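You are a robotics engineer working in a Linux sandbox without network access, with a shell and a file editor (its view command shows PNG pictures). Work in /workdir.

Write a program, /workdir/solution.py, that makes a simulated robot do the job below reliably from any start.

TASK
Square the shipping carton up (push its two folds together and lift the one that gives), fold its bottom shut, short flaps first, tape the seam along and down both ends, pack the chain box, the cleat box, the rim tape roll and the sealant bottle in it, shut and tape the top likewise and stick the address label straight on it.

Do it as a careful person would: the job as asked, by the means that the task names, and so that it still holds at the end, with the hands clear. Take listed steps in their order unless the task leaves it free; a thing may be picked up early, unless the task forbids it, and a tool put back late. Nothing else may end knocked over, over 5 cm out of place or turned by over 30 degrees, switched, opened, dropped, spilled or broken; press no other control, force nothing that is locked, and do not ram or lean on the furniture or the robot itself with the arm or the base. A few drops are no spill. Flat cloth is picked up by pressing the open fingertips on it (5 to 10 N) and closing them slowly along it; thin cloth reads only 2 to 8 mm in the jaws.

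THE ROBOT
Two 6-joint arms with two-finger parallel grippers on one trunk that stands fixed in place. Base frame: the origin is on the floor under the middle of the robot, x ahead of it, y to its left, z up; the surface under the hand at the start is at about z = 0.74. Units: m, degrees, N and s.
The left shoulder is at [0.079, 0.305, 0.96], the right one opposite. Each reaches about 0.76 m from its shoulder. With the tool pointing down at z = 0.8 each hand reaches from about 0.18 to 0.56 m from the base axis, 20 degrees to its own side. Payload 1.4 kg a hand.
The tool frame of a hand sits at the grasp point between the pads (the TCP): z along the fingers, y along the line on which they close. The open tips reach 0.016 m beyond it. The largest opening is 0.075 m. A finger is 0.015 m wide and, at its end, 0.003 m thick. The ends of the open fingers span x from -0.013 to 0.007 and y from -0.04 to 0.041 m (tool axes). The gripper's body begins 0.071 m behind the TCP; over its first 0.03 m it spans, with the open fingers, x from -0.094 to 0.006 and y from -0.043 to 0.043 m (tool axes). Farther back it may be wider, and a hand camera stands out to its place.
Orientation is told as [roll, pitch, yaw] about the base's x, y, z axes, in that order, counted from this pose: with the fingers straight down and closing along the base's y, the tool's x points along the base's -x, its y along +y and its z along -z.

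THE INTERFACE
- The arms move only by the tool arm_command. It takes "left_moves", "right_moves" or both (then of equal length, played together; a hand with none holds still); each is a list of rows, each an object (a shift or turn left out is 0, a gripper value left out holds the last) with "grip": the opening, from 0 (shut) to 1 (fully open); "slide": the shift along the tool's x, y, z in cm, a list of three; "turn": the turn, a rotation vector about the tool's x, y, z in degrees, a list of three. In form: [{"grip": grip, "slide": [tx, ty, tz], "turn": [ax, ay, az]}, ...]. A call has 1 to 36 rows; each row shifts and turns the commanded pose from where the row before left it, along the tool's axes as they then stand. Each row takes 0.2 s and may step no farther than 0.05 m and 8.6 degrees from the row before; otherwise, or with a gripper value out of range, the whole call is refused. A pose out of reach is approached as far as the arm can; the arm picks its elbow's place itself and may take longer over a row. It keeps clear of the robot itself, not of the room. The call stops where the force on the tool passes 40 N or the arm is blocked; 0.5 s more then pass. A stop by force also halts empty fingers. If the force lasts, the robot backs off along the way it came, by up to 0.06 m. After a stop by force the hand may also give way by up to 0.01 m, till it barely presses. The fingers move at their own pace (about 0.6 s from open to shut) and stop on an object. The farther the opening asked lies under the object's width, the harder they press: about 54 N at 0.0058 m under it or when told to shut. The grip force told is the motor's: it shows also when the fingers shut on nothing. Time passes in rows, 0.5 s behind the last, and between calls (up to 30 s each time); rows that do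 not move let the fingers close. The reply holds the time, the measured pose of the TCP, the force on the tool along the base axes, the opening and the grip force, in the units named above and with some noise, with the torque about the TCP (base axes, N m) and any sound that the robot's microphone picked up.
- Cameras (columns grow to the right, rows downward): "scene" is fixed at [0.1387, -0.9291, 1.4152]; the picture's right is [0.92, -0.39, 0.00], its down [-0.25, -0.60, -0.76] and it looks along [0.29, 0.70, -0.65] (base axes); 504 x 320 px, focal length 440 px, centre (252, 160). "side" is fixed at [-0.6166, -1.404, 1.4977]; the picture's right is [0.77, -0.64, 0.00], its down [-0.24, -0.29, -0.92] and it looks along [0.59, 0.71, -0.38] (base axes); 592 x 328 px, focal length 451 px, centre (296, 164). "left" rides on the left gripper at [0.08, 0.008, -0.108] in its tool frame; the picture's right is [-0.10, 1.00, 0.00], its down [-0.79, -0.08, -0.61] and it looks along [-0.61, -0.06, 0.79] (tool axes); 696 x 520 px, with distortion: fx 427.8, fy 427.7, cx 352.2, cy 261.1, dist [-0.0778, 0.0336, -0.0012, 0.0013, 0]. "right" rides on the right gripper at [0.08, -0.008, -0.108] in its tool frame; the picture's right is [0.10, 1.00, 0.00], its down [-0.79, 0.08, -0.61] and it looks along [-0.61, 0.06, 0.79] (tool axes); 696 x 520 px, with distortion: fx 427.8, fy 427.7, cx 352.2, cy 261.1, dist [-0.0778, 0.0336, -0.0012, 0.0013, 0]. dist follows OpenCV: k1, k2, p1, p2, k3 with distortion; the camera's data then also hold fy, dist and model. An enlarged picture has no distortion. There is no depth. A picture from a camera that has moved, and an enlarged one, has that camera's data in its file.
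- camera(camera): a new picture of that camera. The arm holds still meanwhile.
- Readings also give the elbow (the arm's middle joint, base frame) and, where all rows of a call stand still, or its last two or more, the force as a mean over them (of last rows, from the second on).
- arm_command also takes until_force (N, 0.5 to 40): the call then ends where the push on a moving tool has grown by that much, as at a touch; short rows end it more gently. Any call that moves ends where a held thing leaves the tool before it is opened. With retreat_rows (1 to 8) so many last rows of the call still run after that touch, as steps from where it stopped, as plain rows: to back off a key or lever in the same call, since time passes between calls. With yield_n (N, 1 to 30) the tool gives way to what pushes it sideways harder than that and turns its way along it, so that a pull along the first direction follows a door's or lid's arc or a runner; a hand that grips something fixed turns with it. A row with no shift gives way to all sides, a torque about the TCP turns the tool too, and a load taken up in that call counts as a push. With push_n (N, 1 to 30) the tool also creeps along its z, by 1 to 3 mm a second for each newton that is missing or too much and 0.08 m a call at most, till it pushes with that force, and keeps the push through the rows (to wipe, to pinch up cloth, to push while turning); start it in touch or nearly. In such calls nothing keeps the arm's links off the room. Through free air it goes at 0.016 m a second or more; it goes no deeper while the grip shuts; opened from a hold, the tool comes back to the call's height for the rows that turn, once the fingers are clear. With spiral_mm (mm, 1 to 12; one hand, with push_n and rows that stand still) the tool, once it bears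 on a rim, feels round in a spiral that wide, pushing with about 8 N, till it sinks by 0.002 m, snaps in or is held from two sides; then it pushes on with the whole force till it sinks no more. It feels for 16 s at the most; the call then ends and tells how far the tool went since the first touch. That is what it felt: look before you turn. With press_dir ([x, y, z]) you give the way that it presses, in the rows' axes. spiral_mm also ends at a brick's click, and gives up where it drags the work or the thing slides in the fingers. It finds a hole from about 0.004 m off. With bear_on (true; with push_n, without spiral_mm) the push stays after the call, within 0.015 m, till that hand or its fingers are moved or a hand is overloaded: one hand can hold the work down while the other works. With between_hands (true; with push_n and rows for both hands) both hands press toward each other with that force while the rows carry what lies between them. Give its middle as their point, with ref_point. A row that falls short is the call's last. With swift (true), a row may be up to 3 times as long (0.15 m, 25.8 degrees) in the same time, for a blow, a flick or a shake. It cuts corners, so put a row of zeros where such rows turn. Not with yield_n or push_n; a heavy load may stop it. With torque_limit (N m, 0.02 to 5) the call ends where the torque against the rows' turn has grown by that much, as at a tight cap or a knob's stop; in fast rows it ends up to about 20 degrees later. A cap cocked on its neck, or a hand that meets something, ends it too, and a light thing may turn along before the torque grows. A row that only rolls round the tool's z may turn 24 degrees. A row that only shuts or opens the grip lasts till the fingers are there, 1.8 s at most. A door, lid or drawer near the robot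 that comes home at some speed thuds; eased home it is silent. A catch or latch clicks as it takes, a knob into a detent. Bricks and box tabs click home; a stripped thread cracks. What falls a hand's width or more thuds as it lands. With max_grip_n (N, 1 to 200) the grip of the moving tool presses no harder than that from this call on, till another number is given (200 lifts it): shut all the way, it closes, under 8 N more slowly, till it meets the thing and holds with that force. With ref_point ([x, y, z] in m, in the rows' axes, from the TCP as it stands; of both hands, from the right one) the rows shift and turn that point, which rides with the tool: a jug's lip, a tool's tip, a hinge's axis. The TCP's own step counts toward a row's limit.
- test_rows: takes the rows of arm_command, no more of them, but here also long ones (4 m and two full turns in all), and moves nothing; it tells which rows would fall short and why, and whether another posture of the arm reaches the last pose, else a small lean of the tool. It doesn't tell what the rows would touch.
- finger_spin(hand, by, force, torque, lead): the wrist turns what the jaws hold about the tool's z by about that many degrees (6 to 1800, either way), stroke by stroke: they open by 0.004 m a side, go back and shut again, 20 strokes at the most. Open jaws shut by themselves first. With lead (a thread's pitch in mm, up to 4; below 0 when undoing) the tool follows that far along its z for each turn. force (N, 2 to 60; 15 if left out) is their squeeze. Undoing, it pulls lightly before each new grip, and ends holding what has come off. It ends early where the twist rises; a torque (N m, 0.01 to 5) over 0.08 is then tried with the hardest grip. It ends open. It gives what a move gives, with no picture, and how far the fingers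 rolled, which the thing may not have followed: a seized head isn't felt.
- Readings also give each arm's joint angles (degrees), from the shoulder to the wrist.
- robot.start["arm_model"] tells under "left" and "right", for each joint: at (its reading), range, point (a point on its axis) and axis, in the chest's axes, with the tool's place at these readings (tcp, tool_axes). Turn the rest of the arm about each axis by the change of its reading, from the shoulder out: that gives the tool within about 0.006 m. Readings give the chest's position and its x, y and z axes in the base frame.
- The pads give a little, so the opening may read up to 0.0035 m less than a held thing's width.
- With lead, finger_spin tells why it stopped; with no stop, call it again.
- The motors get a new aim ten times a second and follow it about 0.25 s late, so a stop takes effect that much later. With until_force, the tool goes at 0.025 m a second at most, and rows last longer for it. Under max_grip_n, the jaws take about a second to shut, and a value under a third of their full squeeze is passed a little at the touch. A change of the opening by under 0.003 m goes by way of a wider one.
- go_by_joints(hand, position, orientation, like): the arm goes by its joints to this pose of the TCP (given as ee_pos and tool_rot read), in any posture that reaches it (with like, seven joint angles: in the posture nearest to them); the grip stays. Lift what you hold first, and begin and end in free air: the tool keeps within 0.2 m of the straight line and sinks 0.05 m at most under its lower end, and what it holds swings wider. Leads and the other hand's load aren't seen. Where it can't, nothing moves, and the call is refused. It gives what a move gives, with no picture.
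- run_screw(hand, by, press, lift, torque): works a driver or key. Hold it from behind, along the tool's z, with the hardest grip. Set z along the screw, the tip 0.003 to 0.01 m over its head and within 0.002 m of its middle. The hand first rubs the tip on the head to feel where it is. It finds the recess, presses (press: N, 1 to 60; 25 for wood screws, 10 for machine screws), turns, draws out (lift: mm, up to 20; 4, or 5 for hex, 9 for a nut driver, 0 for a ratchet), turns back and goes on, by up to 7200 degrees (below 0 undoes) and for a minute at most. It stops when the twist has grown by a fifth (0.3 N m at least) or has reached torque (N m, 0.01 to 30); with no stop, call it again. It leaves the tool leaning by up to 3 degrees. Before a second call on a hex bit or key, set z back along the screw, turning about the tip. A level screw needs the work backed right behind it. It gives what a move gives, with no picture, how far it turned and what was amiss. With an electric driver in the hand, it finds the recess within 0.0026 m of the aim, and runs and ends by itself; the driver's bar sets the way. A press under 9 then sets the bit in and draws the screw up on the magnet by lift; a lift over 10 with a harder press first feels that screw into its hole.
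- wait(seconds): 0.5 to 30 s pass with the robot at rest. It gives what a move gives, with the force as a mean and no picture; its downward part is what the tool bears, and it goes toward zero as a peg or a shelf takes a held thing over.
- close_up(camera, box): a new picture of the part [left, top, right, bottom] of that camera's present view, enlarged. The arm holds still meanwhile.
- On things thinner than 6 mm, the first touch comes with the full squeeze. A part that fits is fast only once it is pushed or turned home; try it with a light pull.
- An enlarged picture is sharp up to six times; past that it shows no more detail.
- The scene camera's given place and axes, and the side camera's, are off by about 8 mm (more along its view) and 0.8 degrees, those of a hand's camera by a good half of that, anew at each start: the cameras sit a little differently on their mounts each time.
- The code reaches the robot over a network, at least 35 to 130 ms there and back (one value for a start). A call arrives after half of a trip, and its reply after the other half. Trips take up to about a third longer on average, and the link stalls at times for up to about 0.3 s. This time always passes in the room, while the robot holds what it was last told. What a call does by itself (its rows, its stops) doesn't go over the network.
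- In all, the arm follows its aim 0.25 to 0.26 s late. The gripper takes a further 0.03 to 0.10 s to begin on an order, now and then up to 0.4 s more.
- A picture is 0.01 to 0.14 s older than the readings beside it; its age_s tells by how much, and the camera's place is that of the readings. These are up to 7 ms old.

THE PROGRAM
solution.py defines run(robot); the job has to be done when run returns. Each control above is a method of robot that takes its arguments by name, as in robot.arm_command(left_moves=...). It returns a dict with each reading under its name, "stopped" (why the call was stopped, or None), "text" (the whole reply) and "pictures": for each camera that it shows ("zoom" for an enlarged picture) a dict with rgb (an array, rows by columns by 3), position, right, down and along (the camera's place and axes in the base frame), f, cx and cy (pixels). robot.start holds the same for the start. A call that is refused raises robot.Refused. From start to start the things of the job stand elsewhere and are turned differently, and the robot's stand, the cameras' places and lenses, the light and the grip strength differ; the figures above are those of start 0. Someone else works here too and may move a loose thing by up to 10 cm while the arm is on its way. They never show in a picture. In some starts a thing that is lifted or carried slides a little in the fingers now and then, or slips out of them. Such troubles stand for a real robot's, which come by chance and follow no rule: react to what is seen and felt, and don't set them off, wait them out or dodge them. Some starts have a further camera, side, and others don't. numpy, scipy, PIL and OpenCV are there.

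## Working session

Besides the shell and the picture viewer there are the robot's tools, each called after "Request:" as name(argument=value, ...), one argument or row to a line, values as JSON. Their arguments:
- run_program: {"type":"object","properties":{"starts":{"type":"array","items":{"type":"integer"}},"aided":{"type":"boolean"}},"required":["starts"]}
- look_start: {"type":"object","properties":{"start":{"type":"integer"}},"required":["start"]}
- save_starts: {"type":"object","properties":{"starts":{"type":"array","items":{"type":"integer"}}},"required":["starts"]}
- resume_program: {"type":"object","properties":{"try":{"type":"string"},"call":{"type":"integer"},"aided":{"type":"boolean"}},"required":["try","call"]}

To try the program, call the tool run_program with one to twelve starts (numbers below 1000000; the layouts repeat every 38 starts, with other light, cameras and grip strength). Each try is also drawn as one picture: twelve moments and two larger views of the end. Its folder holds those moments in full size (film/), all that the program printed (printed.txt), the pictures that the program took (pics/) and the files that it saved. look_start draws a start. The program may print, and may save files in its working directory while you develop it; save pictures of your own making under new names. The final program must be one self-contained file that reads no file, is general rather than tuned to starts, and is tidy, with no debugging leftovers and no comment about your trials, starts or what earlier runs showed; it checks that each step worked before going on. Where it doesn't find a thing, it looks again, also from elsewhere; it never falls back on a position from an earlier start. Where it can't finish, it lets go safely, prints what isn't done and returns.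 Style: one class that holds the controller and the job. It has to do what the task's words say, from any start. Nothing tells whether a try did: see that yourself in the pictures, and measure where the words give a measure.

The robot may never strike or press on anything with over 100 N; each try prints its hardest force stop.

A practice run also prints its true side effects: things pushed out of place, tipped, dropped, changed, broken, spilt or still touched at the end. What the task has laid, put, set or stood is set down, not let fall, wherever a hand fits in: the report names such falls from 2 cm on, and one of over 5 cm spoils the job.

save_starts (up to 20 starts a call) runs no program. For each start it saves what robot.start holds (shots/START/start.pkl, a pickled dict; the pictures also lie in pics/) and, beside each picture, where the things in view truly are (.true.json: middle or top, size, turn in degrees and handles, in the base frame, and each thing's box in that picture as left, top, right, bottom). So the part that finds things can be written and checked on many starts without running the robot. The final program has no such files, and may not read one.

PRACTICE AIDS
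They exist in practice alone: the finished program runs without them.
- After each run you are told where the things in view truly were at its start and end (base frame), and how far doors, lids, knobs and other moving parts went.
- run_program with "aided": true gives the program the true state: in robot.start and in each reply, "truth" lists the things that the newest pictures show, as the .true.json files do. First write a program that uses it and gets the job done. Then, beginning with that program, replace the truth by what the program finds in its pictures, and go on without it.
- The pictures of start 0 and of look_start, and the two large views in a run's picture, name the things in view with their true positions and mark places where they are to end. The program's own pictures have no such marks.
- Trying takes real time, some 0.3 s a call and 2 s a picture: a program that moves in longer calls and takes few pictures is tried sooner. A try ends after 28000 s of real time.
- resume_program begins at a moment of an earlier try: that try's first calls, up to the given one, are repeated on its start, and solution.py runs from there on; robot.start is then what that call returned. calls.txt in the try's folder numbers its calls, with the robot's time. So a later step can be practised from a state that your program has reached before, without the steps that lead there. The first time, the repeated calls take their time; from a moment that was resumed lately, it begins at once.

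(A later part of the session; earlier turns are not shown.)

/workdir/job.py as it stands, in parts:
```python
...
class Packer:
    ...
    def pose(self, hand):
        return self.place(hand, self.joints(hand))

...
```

```bash
cd /workdir; cat > ov.sh <<'EOF'
#!/bin/bash
for d in runs/$1_start*; do echo "-- ${d#*start}" $(grep -h '  tape' $d/log.txt | awk '{print $2}'); grep -h 'Trying\|Error\|LET_GO\|Not done\|gave' $d/log.txt | sed 's/the arms stopped: stopped in row [0-9]* //; s/; the commanded pose.*//; s/Trying to //' | cut -c1-150; done
EOF
chmod +x ov.sh; ./ov.sh 080; sed -n '/^== 14/,$p' runs/080_start101/trace.txt | cut -c1-330 | head -60
```

```text
-- 100 ################ ################
pack the chain box: the chain box is not in the jaws as it should be
-- 101 ################
tape the bottom: the tape gun does not sit in the hand as it should
pack the rim tape roll: (right hand): the held thing left the tool
   !! LET_GO the arms stopped: out of reach ['let_go:1915', 'rest:664', 'travel:650', 'move:529', 'act:537']
pack the rim tape roll: the arms stopped: out of reach
tape the top: the tape gun does not sit in the hand as it should
   !! LET_GO something is in the way of the tape gun ['let_go:1914', 'put_back:713', 'put:704']
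tape the top: something is in the way of the tape gun
   !! LET_GO something is in the way of the tape gun ['let_go:1914', 'put_back:713', 'put:704']
tape the top: something is in the way of the tape gun
   !! LET_GO something is in the way of the tape gun ['let_go:1914', 'put_back:713', 'put:704']
tape the top: something is in the way of the tape gun
   !! LET_GO something is in the way of the tape gun ['let_go:1914', 'put_back:713', 'put:704']
tape the top: something is in the way of the tape gun
   !! LET_GO something is in the way of the tape gun ['let_go:1914', 'put_back:713', 'put:704']
tape the top: something is in the way of the tape gun
   !! LET_GO something is in the way of the tape gun ['let_go:1914', 'put_back:713', 'put:704']
   !! LET_GO something is in the way of the tape gun ['let_go:1914', 'put_back:713', 'put:704']
   !! LET_GO something is in the way of the tape gun ['let_go:1914', 'put_back:713', 'put:704']
Not done: tape the top, stick the label on
-- 106 ############..## ################
-- 126 ############..## ################
tape the bottom: the tape does not follow round the corner
tape the bottom: (right hand): the held thing left the tool
pack the chain box: the chain box is not in the jaws as it should be
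pack the cleat box: (right hand): the held thing left the tool
-- 129 ################ ################
-- 151 ################ ################
tape the bottom: (right hand): the held thing left the tool
pack the sealant bottle: (right hand): the held thing left the tool
-- 153 ################ ################
-- 154 ...#########..## ##############.#
tape the bottom: (right hand): the held thing left the tool
-- 155 ################ ################
-- 158 ################ ################
pack the cleat box: the cleat box is not where it was
pack the sealant bottle: (right hand): the held thing left the tool
-- 159 ################ ################
-- 160 ################ ################
== 14 tape the top [call 886, t 1879, real 1698, cpu 159]
   [892] found tape gun 3v 0.92/204 u0.4 [503 -677 770] 12  err [-1 0 1] -0.3
   take right tape gun [442, -706, 753] open 75 worth 6.3
   [893] take:671 |r [408 -719 829] e[-1 -4 3] a1 F[1 0 -1] w75
   [894] glance tape gun 1v 1.00/99 u0.6 [505 -678 770] 12  err [1 -1 1] 0.0
   [894] glance tape gun 1v 1.00/99 u0.6 [505 -678 770] 12  err [1 -1 1] -0.1
   [895] take:675 |r [427 -716 788] e[-3 -4 5] a1 F[1 0 -1] w75
   [896] take:676 |r [431 -713 786] e[1 -2 2] a0 F[1 0 -1] w75
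   [897] take:676 |r [430 -710 781] e[-1 1 -3] a0 F[1 0 -1] w75
   [898] take:676 |r [431 -711 783] e[0 0 -1] a0 F[1 0 -1] w75
   [899] take:677 |r [443 -710 755] e[0 -2 2] a0 F[2 0 -2] w75
   [901] take:688 |r [447 -708 830] e[3 0 7] a2 F[0 0 -2] w22
   [902] pass_yard:1585 |r [401 -538 829] e[4 -2 6] a2 F[0 0 -2] w22
   [905] hold_down:1639 |l [367 -120 928] e[0 1 4] a1 F[1 -1 -1] w53 l94 r93 b53 f53
   [906] hold_down:1640 |l [369 -121 861] e[2 0 7] a1 F[2 -3 -16] w52 l94 r93 b90 f90
   [908] sight_roller:1660 |r [481 -245 884] e[-2 -4 -2] a1 F[0 0 0] w22
   [909] sight_roller:1661 |r [483 -243 886] e[0 -2 0] a0 F[0 0 0] w22
   [910] sight_roller:1661 |r [483 -242 886] e[-1 0 0] a0 F[1 1 0] w22
   [911] sight match 0.14 seen [32, 69] off [-33, -28] edge -5 slit 0.23 at -1
   [911] roller goal [-117 0 40] read [-117 -1 40] true [-116 29 47] F [0 1 0] 
   !! TROUBLE ['tape:1797', 'lay_strip:1737', 'sight_roller:1674']
   [911] at |l [369 -122 861] e[2 -1 7] a1 F[2 -3 -16] w52 |r [483 -242 886] e[-1 0 0] a0 F[1 1 0] w22
        fB=90 lB=90 bT=90 fT=90 lT=94 rT=93 bW=93 lW=87 ([456, -98, 795], -46.0, 90)
Trying to tape the top: the tape gun does not sit in the hand as it should
   [912] let_go:1909 |l [369 -122 868] e[0 0 8] a0 F[1 -2 -3] w53 |r [483 -246 887] e[0 -5 1] a1 F[0 0 -1] w22
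   [913] back_off:1904 |l [370 -122 889] e[1 -1 -2] a0 F[0 0 1] w53
   [914] back_off:1904 |l [369 -121 915] e[0 1 -6] a1 F[0 0 1] w53
   [915] back_off:1904 |l [369 -120 947] e[0 1 -4] a1 F[0 0 1] w53
   [916] back_off:1904 |l [370 -120 976] e[2 1 -5] a1 F[-1 0 1] w53
   [917] back_off:1904 |r [484 -246 937] e[1 -4 1] a1 F[0 0 -1] w22
   put right tape gun [443, -705, 753]
   [921] put:699 |r [448 -709 828] e[5 -4 14] a2 F[1 0 -2] w22
   [922] put:700 |r [450 -710 828] e[7 -5 15] a3 F[1 0 -4] w22
   [923] put:700 |r [450 -709 825] e[7 -4 12] a3 F[0 0 -7] w22
   [924] put:700 |r [451 -709 825] e[8 -3 11] a4 F[-1 1 -8] w22
   [925] put:702 |r [459 -713 801] e[16 -8 33] a8 F[0 0 -12] w22
   !! LET_GO something is in the way of the tape gun ['let_go:1914', 'put_back:713', 'put:704']
Trying to tape the top: something is in the way of the tape gun
   [926] let_go:1909 |l [51 580 982] e[0 0 1] a0 F[0 0 -1] w53 |r [458 -715 800] e[-1 -2 -1] a1 F[0 0 -1] w22
   [927] back_off:1904 |r [458 -715 850] e[0 -2 -1] a1 F[0 0 0] w22
   put right tape gun [443, -705, 753]
   [928] put:699 |r [445 -711 821] e[2 -6 8] a1 F[1 0 -2] w22
   [929] put:700 |r [445 -711 821] e[2 -6 8] a1 F[1 0 -3] w22
   [930] put:700 |r [447 -708 819] e[4 -3 6] a2 F[0 1 -4] w22
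   [931] put:700 |r [447 -707 820] e[4 -2 7] a2 F[0 1 -4] w22
   [932] put:702 |r [459 -709 802] e[16 -3 34] a7 F[1 0 -10] w22
   !! LET_GO something is in the way of the tape gun ['let_go:1914', 'put_back:713', 'put:704']
Trying to tape the top: something is in the way of the tape gun
   [933] let_go:1909 |l [50 580 983] e[0 0 1] a0 F[0 0 -1] w53 |r [460 -711 805] e[1 -3 2] a1 F[1 0 -1] w22
   [934] back_off:1904 |r [459 -711 850] e[0 -3 -2] a1 F[0 0 0] w22
   put right tape gun [443, -705, 753]
   [935] put:699 |r [442 -713 819] e[-1 -8 6] a2 F[1 0 -2] w22
   [936] put:700 |r [445 -709 820] e[2 -4 7] a1 F[1 1 -3] w22
   [937] put:700 |r [446 -708 820] e[3 -3 7] a1 F[1 1 -3] w22
   [938] put:700 |r [447 -708 820] e[4 -3 7] a2 F[1 1 -4] w22
   [939] put:702 |r [462 -708 802] e[19 -3 34] a7 F[0 0 -9] w22
   !! LET_GO something is in the way of the tape gun ['let_go:1914', 'put_back:713', 'put:704']
Trying to tape the top: something is in the way of the tape gun
   [940] let_go:1909 |l [50 580 985] e[0 0 1] a0 F[0 0 -1] w53 |r [463 -709 801] e[1 -1 -1] a0 F[0 0 0] w22
   [941] back_off:1904 |r [463 -711 849] e[1 -2 -3] a0 F[0 0 0] w22
```

```bash
cd /workdir && for r in runs/078_start* runs/079_start* runs/080_start*; do echo -n "${r:5} "; grep -h -A1 'sight match' $r/trace.txt | grep 'roller goal' | sed 's/.*read \[\([^]]*\)\] true \[\([^]]*\)\].*/\1 \2/' | awk '{printf "(%d %d %d) ", $4-$1,$5-$2,$6-$3}'; grep -h 'take right tape gun' $r/log.txt | head -1 | sed 's/.*gun//; s/open.*//'; done; sed -n '/^== 6/,/^== 7/p' runs/080_start101/trace.txt | grep -v 'roller goal' | cut -c1-200 | head -48 | tail -38
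```

```text
078_start100 (3 -3 2)  [390, -652, 753] 
078_start101 (2 -5 0) (-2 -5 1) (0 -6 3) (1 0 4) (2 -4 6)  [443, -705, 753] 
078_start102 (3 3 4) (5 -9 2) (1 -2 3)  [441, -503, 753] 
078_start103 (8 -7 -1) (7 -6 2)  [478, -652, 753] 
078_start104 (7 -13 4) (6 -10 2)  [430, -656, 753] 
078_start105 (0 -3 2) (-1 -3 4)  [490, -608, 753] 
078_start106 (6 -8 3)  [439, -601, 753] 
078_start108 (5 -8 3) (4 -5 4) (5 -6 2)  [447, -607, 753] 
078_start119 (8 -9 2) (5 -1 0)  [340, -561, 753] 
078_start94 (3 -8 2) (3 -5 2)  [437, -650, 753] 
078_start95 (5 -9 3) (5 -9 0)  [440, -706, 753] 
078_start97 (-1 -9 0) (2 -10 1)  [444, -655, 753] 
079_start114 (1 0 -1) (1 -2 2)  [392, -702, 753] 
079_start118 (3 0 4) (1 -5 4)  [388, -707, 753] 
079_start126 (8 -12 3) (9 -14 1)  [395, -658, 753] 
079_start128 (1 -6 0) (0 -7 0)  [438, -603, 753] 
079_start129 (1 -10 0) (2 -3 1)  [498, -604, 753] 
079_start130 (3 -8 1) (2 -6 3)  [444, -608, 753] 
079_start137 (3 -7 4) (4 -5 4)  [387, -555, 753] 
079_start147 (5 -10 2) (2 -6 0)  [390, -602, 753] 
079_start148 (2 -5 5) (-3 -5 2)  [338, -556, 753] 
079_start149 (3 -5 0) (2 -7 -3)  [438, -659, 753] 
079_start150 (2 -1 2) (2 -3 0)  [446, -502, 753] 
079_start151 (2 -5 4) (2 -4 3)  [435, -602, 753] 
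080_start100 (3 2 4) (1 -2 2)  [389, -652, 753] 
080_start101 (3 6 3) (2 -6 2) (1 30 7)  [443, -705, 753] 
080_start106 (8 -11 4) (7 -4 3)  [438, -602, 753] 
080_start126 (3 -12 3) (5 -9 3) (5 -10 3)  [396, -657, 753] 
080_start129 (2 -5 2) (2 5 5)  [498, -604, 753] 
080_start151 (5 -3 3) (3 -3 3)  [434, -602, 753] 
080_start153 (1 -4 4) (0 6 5)  [387, -552, 753] 
080_start154 (5 -8 -4) (6 -6 0)  [389, -502, 753] 
080_start155 (2 -1 1) (3 3 4)  [441, -554, 753] 
080_start158 (3 -7 -1) (1 -7 -2)  [392, -601, 753] 
080_start159 (0 -9 0) (-3 -10 0)  [436, -656, 753] 
080_start160 (2 0 4) (-1 -5 3)  [485, -551, 753] 
   [349] pass_yard:1585 |r [393 -537 823] e[-4 -2 -1] a1 F[1 0 -1] w22
   [352] hold_down:1639 |l [360 -120 1004] e[-2 0 5] a0 F[1 -1 -1] w53 l94 r93 b53 f53
   [353] hold_down:1640 |l [362 -124 936] e[0 -3 7] a1 F[2 -2 -15] w52 l94 r93 b90 f90
   [354] sight_roller:1660 |r [477 -238 963] e[-2 1 2] a0 F[1 0 -1] w22
   [355] sight_roller:1661 |r [479 -239 962] e[0 0 1] a0 F[1 0 -1] w22
   [356] sight match 0.64 seen [29, 46] off [-29, -4] edge -7 slit 0.18 at 0
   !! TROUBLE ['tape:1797', 'lay_strip:1737', 'sight_roller:1674']
   [356] at |l [362 -123 935] e[0 -3 6] a1 F[2 -2 -15] w52 |r [479 -239 962] e[0 0 1] a0 F[1 0 -1] w22
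        bB=90 fB=90 lB=94 rB=93 lT=0 bW=92 lW=87 rW=87 ([340, -205, 869], -45.0, 90)
Trying to tape the bottom: the tape gun does not sit in the hand as it should
   [357] let_go:1909 |l [365 -130 950] e[3 -7 14] a2 F[1 -1 -2] w53 |r [477 -240 963] e[-1 -1 1] a0 F[1 0 -1] w22
   [358] back_off:1904 |l [363 -125 965] e[1 -2 0] a0 F[0 0 0] w53
   [359] back_off:1904 |l [363 -124 993] e[1 -1 -2] a1 F[0 0 1] w53
   [360] back_off:1904 |l [363 -124 1030] e[1 -1 4] a0 F[0 0 -1] w53
   [361] back_off:1904 |l [363 -124 1059] e[2 -1 4] a0 F[0 -1 0] w53
   [362] back_off:1904 |r [479 -240 1015] e[1 -1 2] a0 F[0 0 -1] w22
   put right tape gun [443, -705, 753]
   [366] put:699 |r [441 -708 820] e[-2 -2 7] a1 F[1 0 -2] w22
   [367] put:700 |r [441 -707 815] e[-2 -2 2] a1 F[1 0 -2] w22
   [368] put:700 |r [442 -705 812] e[-1 0 -2] a0 F[2 0 -2] w22
   [369] put:702 |r [452 -711 786] e[9 -5 18] a4 F[2 0 -5] w22
   [370] put:705 |r [453 -710 785] e[10 -5 16] a4 F[0 0 -7] w22
   [371] put:705 |r [452 -712 781] e[9 -7 13] a5 F[0 0 -9] w22
   [372] put:705 |r [452 -710 780] e[9 -5 12] a5 F[-1 1 -11] w22
   [373] put:706 |r [450 -710 768] e[7 -5 15] a5 F[0 1 -12] w22
   [374] put:708 |r [431 -698 744] e[-12 7 -9] a2 F[1 0 -7] w62
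   [375] put:709 |r [404 -712 821] e[-6 1 -4] a1 F[0 0 0] w62
   [381] found tape gun 3v 0.94/201 u0.5 [506 -678 769] 10  err [2 2 0] -0.8
   [388] found carton 4v 0.86/501 u0.2 [401 -157 741] 138 [3 -1 92 92 53 55] err [3 1 0] 0.2
   [393] found tape gun 3v 0.95/196 u0.4 [503 -680 770] 10  err [0 0 1] -1.1
   take right tape gun [441, -708, 753] open 75 worth 4.3
   [394] take:671 |r [404 -716 826] e[-5 -1 0] a0 F[1 0 -1] w75
   [395] glance tape gun 1v 1.00/100 u0.6 [506 -680 770] 10  err [2 0 1] -0.6
   [395] glance tape gun 1v 1.00/100 u0.6 [506 -680 770] 10  err [3 0 1] -0.7
   [396] take:675 |r [425 -715 785] e[-6 -3 2] a0 F[2 0 -1] w75
   [397] take:676 |r [429 -711 784] e[-1 0 0] a0 F[2 0 -1] w75
   [398] take:677 |r [442 -708 754] e[-2 1 0] a0 F[2 0 -1] w75
   [400] take:688 |r [440 -710 819] e[-4 -2 -4] a0 F[1 0 0] w22
```

```bash
cd /workdir; wc -l job.py; grep -n "    def " job.py | awk '{print $1,$3}' | tr '\n' ' ' | sed 's/(self[^ ]*//g'; echo; sed -n '/^    def put(/,/^    def [a-oq-z]/p' job.py | head -120
```

```text
1952 job.py
416: __init__ 435: call 445: read_pose 449: opening 452: joints 456: place 461: pose 464: solve 467: margin 470: work_with 476: levers 483: aim 491: felt 500: between(starts, 511: move 531: act 539: recover 553: go 556: shift 560: lag 565: settle 575: grip 578: obstacles 583: body 586: balls 589: other_arm 594: room 599: fit 608: route 610: room(q): 613: clear(way, 620: through(knots): 642: travel 659: rest 666: take 690: put 692: above(up): 711: put_back 715: unload 727: camera_place 734: view_of 766: search 793: search_card 805: sight 842: adjust 844: misses(values): 868: look_again 872: refine 879: find_fingers 887: calibrate 901: recalibrate 913: picture 916: overviews 929: peer 955: find 977: look_for 996: shows_inside 1011: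 find_lost 1021: glance 1032: check_unmoved 1039: map_table 1057: clutter_gap 1062: survey 1103: carton 1108: look_at_carton 1120: at_fold(hand, 1136: face_fold 1143: fold_leans 1145: worth(hand, 1165: best_shift 1177: nudge 1179: way(aside, 1196: open_up 1199: tip(hand, 1202: push(angle, 1209: rise(hand): 1266: square 1284: stand_up 1286: way(side, 1313: pinch_ends 1315: pinch(hand, 1328: lay_down 1334: centre 1341: hinge 1347: on_flap 1356: fold 1394: ready 1411: turn_over 1421: hold(name, 1428: best_grasp 1449: packing_grasp 1452: any_grasps 1463: free_places 1474: turn_round 1491: set_aside 1516: clear 1518: zones(name): 1536: pack 1538: nearness(pose): 1564: gun_grasp 1575: working_grasp 1578: gun_yard 1582: pass_yard 1587: fetch_gun 1605: take_gun 1618: tidy_gun 1628: gun_at 1635: hold_down 1646: brace 1653: lift_off 1657: sight_roller 1677: lay_strip 1679: lead(along, 1695: roll(length, 1704: unrolls(*lengths): 1712: hop(start, 1720: take_round(corner): 1767: taped 1790: tape 1805: label_place 1809: peel_label 1811: ways(slant, 1837: lay_label 1858: press_label 1869: label_slant 1878: label 1890: back_off 1906: let_go 1917: steps 1926: attempt 1939: run 
    def put(self, hand, point, axes, over=0.06, leeway=0.035):
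        """Sets down what the hand holds, coming in from over this pose, and draws back."""
        def above(up):
            """The pose this far above, leaning outwards by what the wrist cannot bend."""
            q = self.solve(hand, point + Z * up, axes)[0]
            return point + Z * up, turn(forward(hand, q)[1][3], -0.6 * max(q[3] - HIGH[3] + 7, 0)) @ axes

        grasp = self.held[hand]
        self.work_with(hand, TIP)
        self.travel(hand, *above(over))
        self.settle(hand)
        for up in np.linspace(over, 0.015, int(over / 0.04) + 1)[1:]:
            self.go(hand, *above(up), self.goal[hand][2], step=0.012)
            if np.linalg.norm(self.pose(hand)[0] - self.goal[hand][0]) > leeway:
                raise Trouble(f'something is in the way of the {grasp.name}')
        self.settle(hand)
        self.shift(hand, -Z * 0.015, step=0.006)
        self.unload(hand)
        self.move({hand: [self.goal[hand]]}, step=0.01, grip={hand: (self.opening(hand) + grasp.play) / SPAN})
        self.move({hand: [above(over * 0.6), above(over)] if grasp.name in GOODS else [(point - axes[:, 2] * 0.08, axes)]}, step=0.012)

    def put_back(self, hand):
        grasp = self.held[hand]
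        self.put(hand, *(grasp.home or grasp.pose))

    def unload(self, hand):
```

```bash
cd /workdir; cat ed.py
```

```text
"""edit helper: from ed import *; rep(a,b); save()"""
s=open('/workdir/job.py').read()
def rep(a,b,count=1):
    global s
    assert s.count(a)>=1,'missing: '+a
    assert count==0 or s.count(a)==count,'%d times: %s'%(s.count(a),a)
    s=s.replace(a,b)
def between(a,b):
    i=s.index(a); return s[i:s.index(b,i)]
def swap(a,b,new): rep(between(a,b),new)
def save(): compile(s,'job.py','exec'); open('/workdir/job.py','w').write(s)
```

```bash
cd /workdir; sed -n 410,726p job.py
```

```text
Trouble = RuntimeError


class Packer:
    """The controller of both arms and the steps of the job."""

    def __init__(self, robot):
        self.robot = robot
        self.reading = robot.start
        self.errors = {camera: np.zeros(15) for camera in (*HANDS, *robot.start['pictures'])}
        self.mount = dict.fromkeys(HANDS, NONE)
        self.point = {hand: TIP for hand in HANDS}
        self.load = {hand: (0, NONE) for hand in HANDS}
        self.cargo = {hand: np.zeros((0, 4)) for hand in HANDS}
        self.things, self.held, self.lenses = {}, {}, {}
        self.fixtures = [TABLE_TOP]
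        self.front = self.bare = self.gun_home = self.former = self.seen_at = self.laying = None
        self.adrift, self.lost, self.undone = set(), set(), []
        self.heard, self.failures, self.strips = '', 0, 0
        self.random = np.random.default_rng(0)
        self.sent = {hand: self.read_pose(hand) for hand in HANDS}
        self.goal = {hand: (*self.pose(hand), NONE) for hand in HANDS}

    # ---- arms ----

    def call(self, control, **arguments):
        try:
            reply = getattr(self.robot, control)(**arguments)
        except self.robot.Refused as refusal:
            raise Trouble(f'the robot refused a move: {refusal}') from refusal
        self.heard += ''.join(line for line in reply.get('text', '').splitlines() if 'heard' in line)
        if 'left_ee_pos' in reply:
            self.reading = reply
        return reply

    def read_pose(self, hand):
        turned = Rotation.from_euler('xyz', self.reading[hand + '_tool_rot'], degrees=True)
        return np.array(self.reading[hand + '_ee_pos']), turned.as_matrix() @ DOWN

    def opening(self, hand):
        return self.reading[hand + '_grip_width']

    def joints(self, hand):
        q = inverse(hand, *self.read_pose(hand))[0]
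        return q + self.errors[hand][:6] - FLEX * wrap(inverse(hand, *self.sent[hand])[0] - q)

    def place(self, hand, q):
        """Working point and tool axes at these joint angles."""
        _, _, tcp, axes = forward(hand, q)
        return tcp + self.errors[hand][12:] / 1000 + axes @ self.point[hand], axes

    def pose(self, hand):
        return self.place(hand, self.joints(hand))

    def solve(self, hand, point, axes):
        return inverse(hand, point - axes @ self.point[hand] - self.errors[hand][12:] / 1000, axes)

    def margin(self, hand, poses):
        return min(self.solve(hand, *pose[:2])[1] for pose in poses)

    def work_with(self, hand, point):
        """Makes another point, given in tool axes, the one that poses refer to."""
        at, axes, force = self.goal[hand]
        self.goal[hand] = (at + axes @ (point - self.point[hand]), axes, force)
        self.point[hand] = point

    def levers(self, hand, q):
        """Joint torques per newton at the working point, and those that bear the load."""
        points, joint_axes, tcp, axes = forward(hand, q)
        weight, centre = self.load[hand]
        return (np.cross(joint_axes, tcp + axes @ self.point[hand] - points),
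                np.cross(joint_axes, tcp + axes @ centre - points)[:, 2] * weight)

    def aim(self, hand, point, axes, force):
        """The pose to command so that the soft joints hold the hand here, pressing with force."""
        q, _ = self.solve(hand, point, axes)
        levers, bearing = self.levers(hand, q)
        trail = np.clip(np.degrees((levers @ force + bearing) / STIFFNESS), -TRAIL, TRAIL)
        trail /= max(np.linalg.norm(np.radians(trail) @ levers) / LEAD, 1)
        return forward(hand, np.clip(q - self.errors[hand][:6] + trail, LOW + 1, HIGH - 1))[2:]

    def felt(self, hand):
        """The force with which the hand presses, from how far its joints trail the command."""
        q = self.joints(hand)
        levers, bearing = self.levers(hand, q)
        trail = inverse(hand, *self.sent[hand])[0] + self.errors[hand][:6] - q
        trust = 1 / np.array([0.4, 0.6, 0.6, 0.12, 0.08, 0.05])
        return np.linalg.lstsq(levers * trust[:, None], (np.radians(trail) * STIFFNESS - bearing) * trust, rcond=None)[0]

    @staticmethod
    def between(starts, ends, step, swing):
        """Cuts the ways of the hands from one pose and force to the next into equally many pieces."""
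        turns = {hand: turn_between(starts[hand][1], ends[hand][1]) for hand in ends}
        count = max(max(np.linalg.norm(ends[hand][0] - starts[hand][0]) / step, np.linalg.norm(turns[hand]) / swing,
                        np.linalg.norm(ends[hand][2] - starts[hand][2]) / 3) for hand in ends)
        count = max(int(np.ceil(count - 1e-6)), 1)
        return [{hand: (starts[hand][0] * (1 - a) + ends[hand][0] * a,
                        starts[hand][1] @ spin(turns[hand] * a),
                        starts[hand][2] * (1 - a) + ends[hand][2] * a) for hand in ends}
                for a in np.arange(1, count + 1) / count]

    def move(self, ways, step=0.03, swing=7, grip=None):
        """Plays lists of (point, axes, force) for one or both hands."""
        rows = {hand: [] for hand in ways}
        for stage in zip(*ways.values()):
            ends = {hand: (np.asarray(s[0], float), s[1], np.asarray(s[2], float) if len(s) > 2 else NONE)
                    for hand, s in zip(ways, stage)}
            for piece in self.between(self.goal, ends, step, swing):
                self.goal.update(piece)
                aims = {hand: (*self.aim(hand, *piece[hand]), NONE) for hand in ways}
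                for row in self.between({hand: (*self.sent[hand], NONE) for hand in ways}, aims, min(1.3 * step, 0.049), 8.5):
                    for hand, (tcp, axes, _) in row.items():
                        before, before_axes = self.sent[hand]
                        rows[hand].append({'slide': (before_axes.T @ (tcp - before) * 100).tolist(),
                                           'turn': turn_between(before_axes, axes).tolist()})
                        self.sent[hand] = tcp, axes
        for hand, opening in (grip or {}).items():
            rows[hand][0]['grip'] = opening
        for first in range(0, max(map(len, rows.values())), 36):
            self.act('arm_command', **{hand + '_moves': rows[hand][first:first + 36] for hand in ways})

    def act(self, control, **arguments):
        """Runs a control that moves the arms, and makes sure that it got through."""
        reply = self.call(control, **arguments)
        why = reply['stopped'] or 'out of reach' * ('out of reach' in reply['text'])
        if why or any(self.opening(hand) < 0.005 for hand in self.held):
            self.recover(why)
            raise Trouble(f'the arms stopped: {why or "the jaws are empty"}')

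    def recover(self, why):
        """After a stop, works out from the motors' effort where the hands are now commanded to be."""
        self.call('wait', seconds=1)
        self.adrift = set(HANDS)
        for hand in HANDS:
            q = inverse(hand, *self.read_pose(hand))[0]
            points, joint_axes, tcp, _ = forward(hand, q)
            effort = (np.cross(joint_axes, tcp - points) @ self.reading[hand + '_wrist_force']
                      + joint_axes @ self.reading[hand + '_ft_torque'])
            self.sent[hand] = forward(hand, q - np.degrees(effort / STIFFNESS) / (1 + FLEX))[2:]
            if f'({hand} hand): the held thing left' in why or hand in self.held and self.opening(hand) < 0.005:
                self.unload(hand)
            self.goal[hand] = (*self.pose(hand), self.felt(hand))

    def go(self, hand, point, axes=None, force=NONE, **options):
        self.move({hand: [(point, self.goal[hand][1] if axes is None else axes, force)]}, **options)

    def shift(self, hand, by, **options):
        point, axes, force = self.goal[hand]
        self.go(hand, point + by, axes, force, **options)

    def lag(self, hand, way):
        """How far the hand lags behind its goal along this way, and the force that would make up for it."""
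        lag = (self.goal[hand][0] - self.pose(hand)[0]) @ way
        return lag, lag / np.sum((self.levers(hand, self.joints(hand))[0] @ way) ** 2 / STIFFNESS)

    def settle(self, hand, within=0.002):
        """Makes up for sag and friction till the hand is where it is meant to be."""
        for _ in range(3):
            point, axes, force = self.goal[hand]
            miss = point - self.pose(hand)[0]
            if not within < np.linalg.norm(miss) < 0.03:
                break
            levers = self.levers(hand, self.joints(hand))[0]
            self.go(hand, point, axes, force + np.linalg.solve(levers.T @ (levers / STIFFNESS[:, None]) + np.eye(3) / 2500, miss))

    def grip(self, hand, opening, force=200):
        self.act('arm_command', **{hand + '_moves': [{'grip': min(opening, 1)}]}, max_grip_n=force)

    def obstacles(self, *but):
        offset = np.mean([self.errors[hand][12:] for hand in HANDS], axis=0) / 1000
        trunk = [(centre + offset, axes, half) for centre, axes, half in TRUNK]
        return stack(self.fixtures + trunk + [box for name, pose in self.things.items() if name not in but for box in bounds(name, pose)])

    def body(self, hand, opening=None):
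        return np.vstack([hand_balls(self.opening(hand) if opening is None else opening), self.cargo[hand]])

    def balls(self, hand, q, body):
        return arm_balls(hand, q, body) + [*self.errors[hand][12:] / 1000, 0]

    def other_arm(self, hand):
        other = HANDS[hand == 'left']
        q = self.solve(other, *self.goal[other][:2])[0]
        return np.vstack([self.balls(other, q, self.body(other)), pillar(other, q)])

    def room(self, hand, q, body, boxes, other):
        """How far the arm keeps from the boxes, from the other arm and from itself."""
        balls = self.balls(hand, q, body)
        return min(box_gaps(balls, boxes).min(), ball_gap(balls, other), ball_gap(balls[:len(body) + 3], pillar(hand, q)))

    def fit(self, hand, poses, body, boxes):
        """How well the hand fits at these poses, its very tips on the table if need be: millimetres of room or degrees of reach."""
        solved = [self.solve(hand, *pose[:2]) for pose in poses]
        margin = min(margin for _, margin in solved) - 4
        if margin < 0:
            return margin - 50
        lift = np.outer(np.r_[body[:, 3] < 0.003, np.zeros(len(ARM_BALLS))], [0, 0, 0.01, 0])
        return min(margin, *(box_gaps(self.balls(hand, q, body) + lift, boxes).min() * 1000 for q, _ in solved))

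    def route(self, hand, end):
        """Joint angles along a way from the hand's goal to the joint angles end that keeps clear of everything."""
        def room(q):
            return self.room(hand, q, body, boxes, other), forward(hand, q)[2]

        def clear(way, wanted):
            for q in way[self.random.permutation(len(way))]:
                gap, at = room(q)
                if gap < min(wanted, *(g - 0.002 + 0.25 * np.linalg.norm(at - p) for g, p in ends)):
                    return False
            return True

        def through(knots):
            return np.vstack([np.linspace(a, b, 2 + int(np.abs((b - a) * SWAY).max() / 1.5))[1:] for a, b in zip(knots, knots[1:])])

        body, boxes, other = self.body(hand), self.obstacles(), self.other_arm(hand)
        start = self.solve(hand, *self.goal[hand][:2])[0]
        ends = [room(start), room(end)]
        for wanted in (0.03, 0.015, 0.005):
            best, shortest = None, np.inf
            for attempt in range(1500):
                stops = [[], [0.5], [0.1, 0.9], [0.05, 0.5, 0.95]][attempt and 1 + attempt % 3]
                spread = min(0.03 * attempt + 2, 25) / SWAY
                knots = [start, *(np.clip(start + (end - start) * a + self.random.normal(0, spread * min(a, 1 - a) ** 0.5),
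                                          LOW + [8, 8, 30, 8, 12, 8], HIGH - [8, 8, 8, 8, 12, 8]) for a in stops), end]
                length = np.linalg.norm(np.diff(knots, axis=0) * SWAY, axis=1).sum()
                if length < shortest and clear(through(knots), wanted):
                    best, shortest, found = through(knots), length, attempt
                if best is not None and (found == 0 or attempt > found + 150):
                    break
            if best is not None:
                return best
        raise Trouble(f'the {hand} arm finds no clear way')

    def travel(self, hand, point, axes, grip=None):
        """Goes through free air to this pose; the jaws close before the way, or open after it."""
        end, margin = self.solve(hand, np.asarray(point, float), axes)
        if margin < -3:
            raise Trouble(f'the {hand} arm cannot reach far enough')
        wider = 0 if grip is None else grip * SPAN - self.opening(hand)
        if wider < -0.002:
            self.grip(hand, grip)
        self.move({hand: [self.place(hand, q) for q in self.route(hand, end)[::-2][::-1]]}, step=0.045, swing=8)
        if hand in self.adrift or np.linalg.norm(self.pose(hand)[0] - point) > 0.02:
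            tcp, axes = self.sent[hand]
            self.act('go_by_joints', hand=hand, position=tcp.tolist(),
                     orientation=Rotation.from_matrix(axes @ DOWN).as_euler('xyz', degrees=True).tolist())
            self.adrift.discard(hand)
        if wider > 0.002:
            self.grip(hand, grip)

    def rest(self, hand):
        """Takes the hand off to its side, out of the other's way and out of the cameras' sight."""
        self.work_with(hand, TIP)
        point = np.array([0.05, 0.58 * SIDE[hand], 0.98])
        if hand in self.adrift or np.linalg.norm(self.goal[hand][0] - point) > 0.01:
            self.travel(hand, point, tool(90 * SIDE[hand], 0, 0, 180))

    def take(self, grasp):
        """Takes a thing with this grasp, or a little higher if the jaws meet a wider part, and lifts it."""
        hand = grasp.hand
        self.rest(HANDS[hand == 'left'])
        self.work_with(hand, TIP)
        self.travel(hand, grasp.pose[0] - grasp.way, grasp.pose[1], grip=grasp.opening / SPAN)
        point, axes = grasp.pose = self.glance(grasp.name, hand)(*grasp.pose)
        if self.margin(hand, [(point + Z * 0.06, axes)]) < -3:
            raise Trouble(f'the {grasp.name} lies too far off for this grasp')
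        self.go(hand, point - grasp.way * 0.42, axes, step=0.012)
        self.settle(hand)
        self.shift(hand, grasp.way * 0.42, step=0.008)
        self.grip(hand, 0, grasp.squeeze)
        for _ in range(2):
            if self.opening(hand) > grasp.width + 0.004:
                self.grip(hand, grasp.opening / SPAN)
                self.shift(hand, Z * 0.004)
                self.grip(hand, 0, grasp.squeeze)
        if abs(self.opening(hand) - grasp.width + 0.001) > 0.008:
            raise Trouble(f'the {grasp.name} is not in the jaws as it should be')
        grasp.lying, self.held[hand] = self.things.pop(grasp.name), grasp
        self.load[hand], self.cargo[hand] = grasp.load, grasp.cargo
        self.go(hand, point + Z * 0.07, step=0.015)

    def put(self, hand, point, axes, over=0.06, leeway=0.035):
        """Sets down what the hand holds, coming in from over this pose, and draws back."""
        def above(up):
            """The pose this far above, leaning outwards by what the wrist cannot bend."""
            q = self.solve(hand, point + Z * up, axes)[0]
            return point + Z * up, turn(forward(hand, q)[1][3], -0.6 * max(q[3] - HIGH[3] + 7, 0)) @ axes

        grasp = self.held[hand]
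        self.work_with(hand, TIP)
        self.travel(hand, *above(over))
        self.settle(hand)
        for up in np.linspace(over, 0.015, int(over / 0.04) + 1)[1:]:
            self.go(hand, *above(up), self.goal[hand][2], step=0.012)
            if np.linalg.norm(self.pose(hand)[0] - self.goal[hand][0]) > leeway:
                raise Trouble(f'something is in the way of the {grasp.name}')
        self.settle(hand)
        self.shift(hand, -Z * 0.015, step=0.006)
        self.unload(hand)
        self.move({hand: [self.goal[hand]]}, step=0.01, grip={hand: (self.opening(hand) + grasp.play) / SPAN})
        self.move({hand: [above(over * 0.6), above(over)] if grasp.name in GOODS else [(point - axes[:, 2] * 0.08, axes)]}, step=0.012)

    def put_back(self, hand):
        grasp = self.held[hand]
        self.put(hand, *(grasp.home or grasp.pose))

    def unload(self, hand):
        """Notes that the hand holds nothing any more, and that what it held is somewhere below."""
        if hand in self.held:
            grasp, (point, axes) = self.held.pop(hand), self.pose(hand)
            middle = point + axes @ (grasp.load[1] - self.point[hand])
            turned = azimuth(axes[:, 1]) - azimuth(grasp.pose[1][:, 1])
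            self.things[grasp.name] = np.r_[middle[:2], grasp.lying[2], grasp.lying[3] + turned, grasp.lying[4:]]
            self.lost.add(grasp.name)
        self.load[hand], self.cargo[hand] = (0, NONE), np.zeros((0, 4))

    # ---- seeing ----
```

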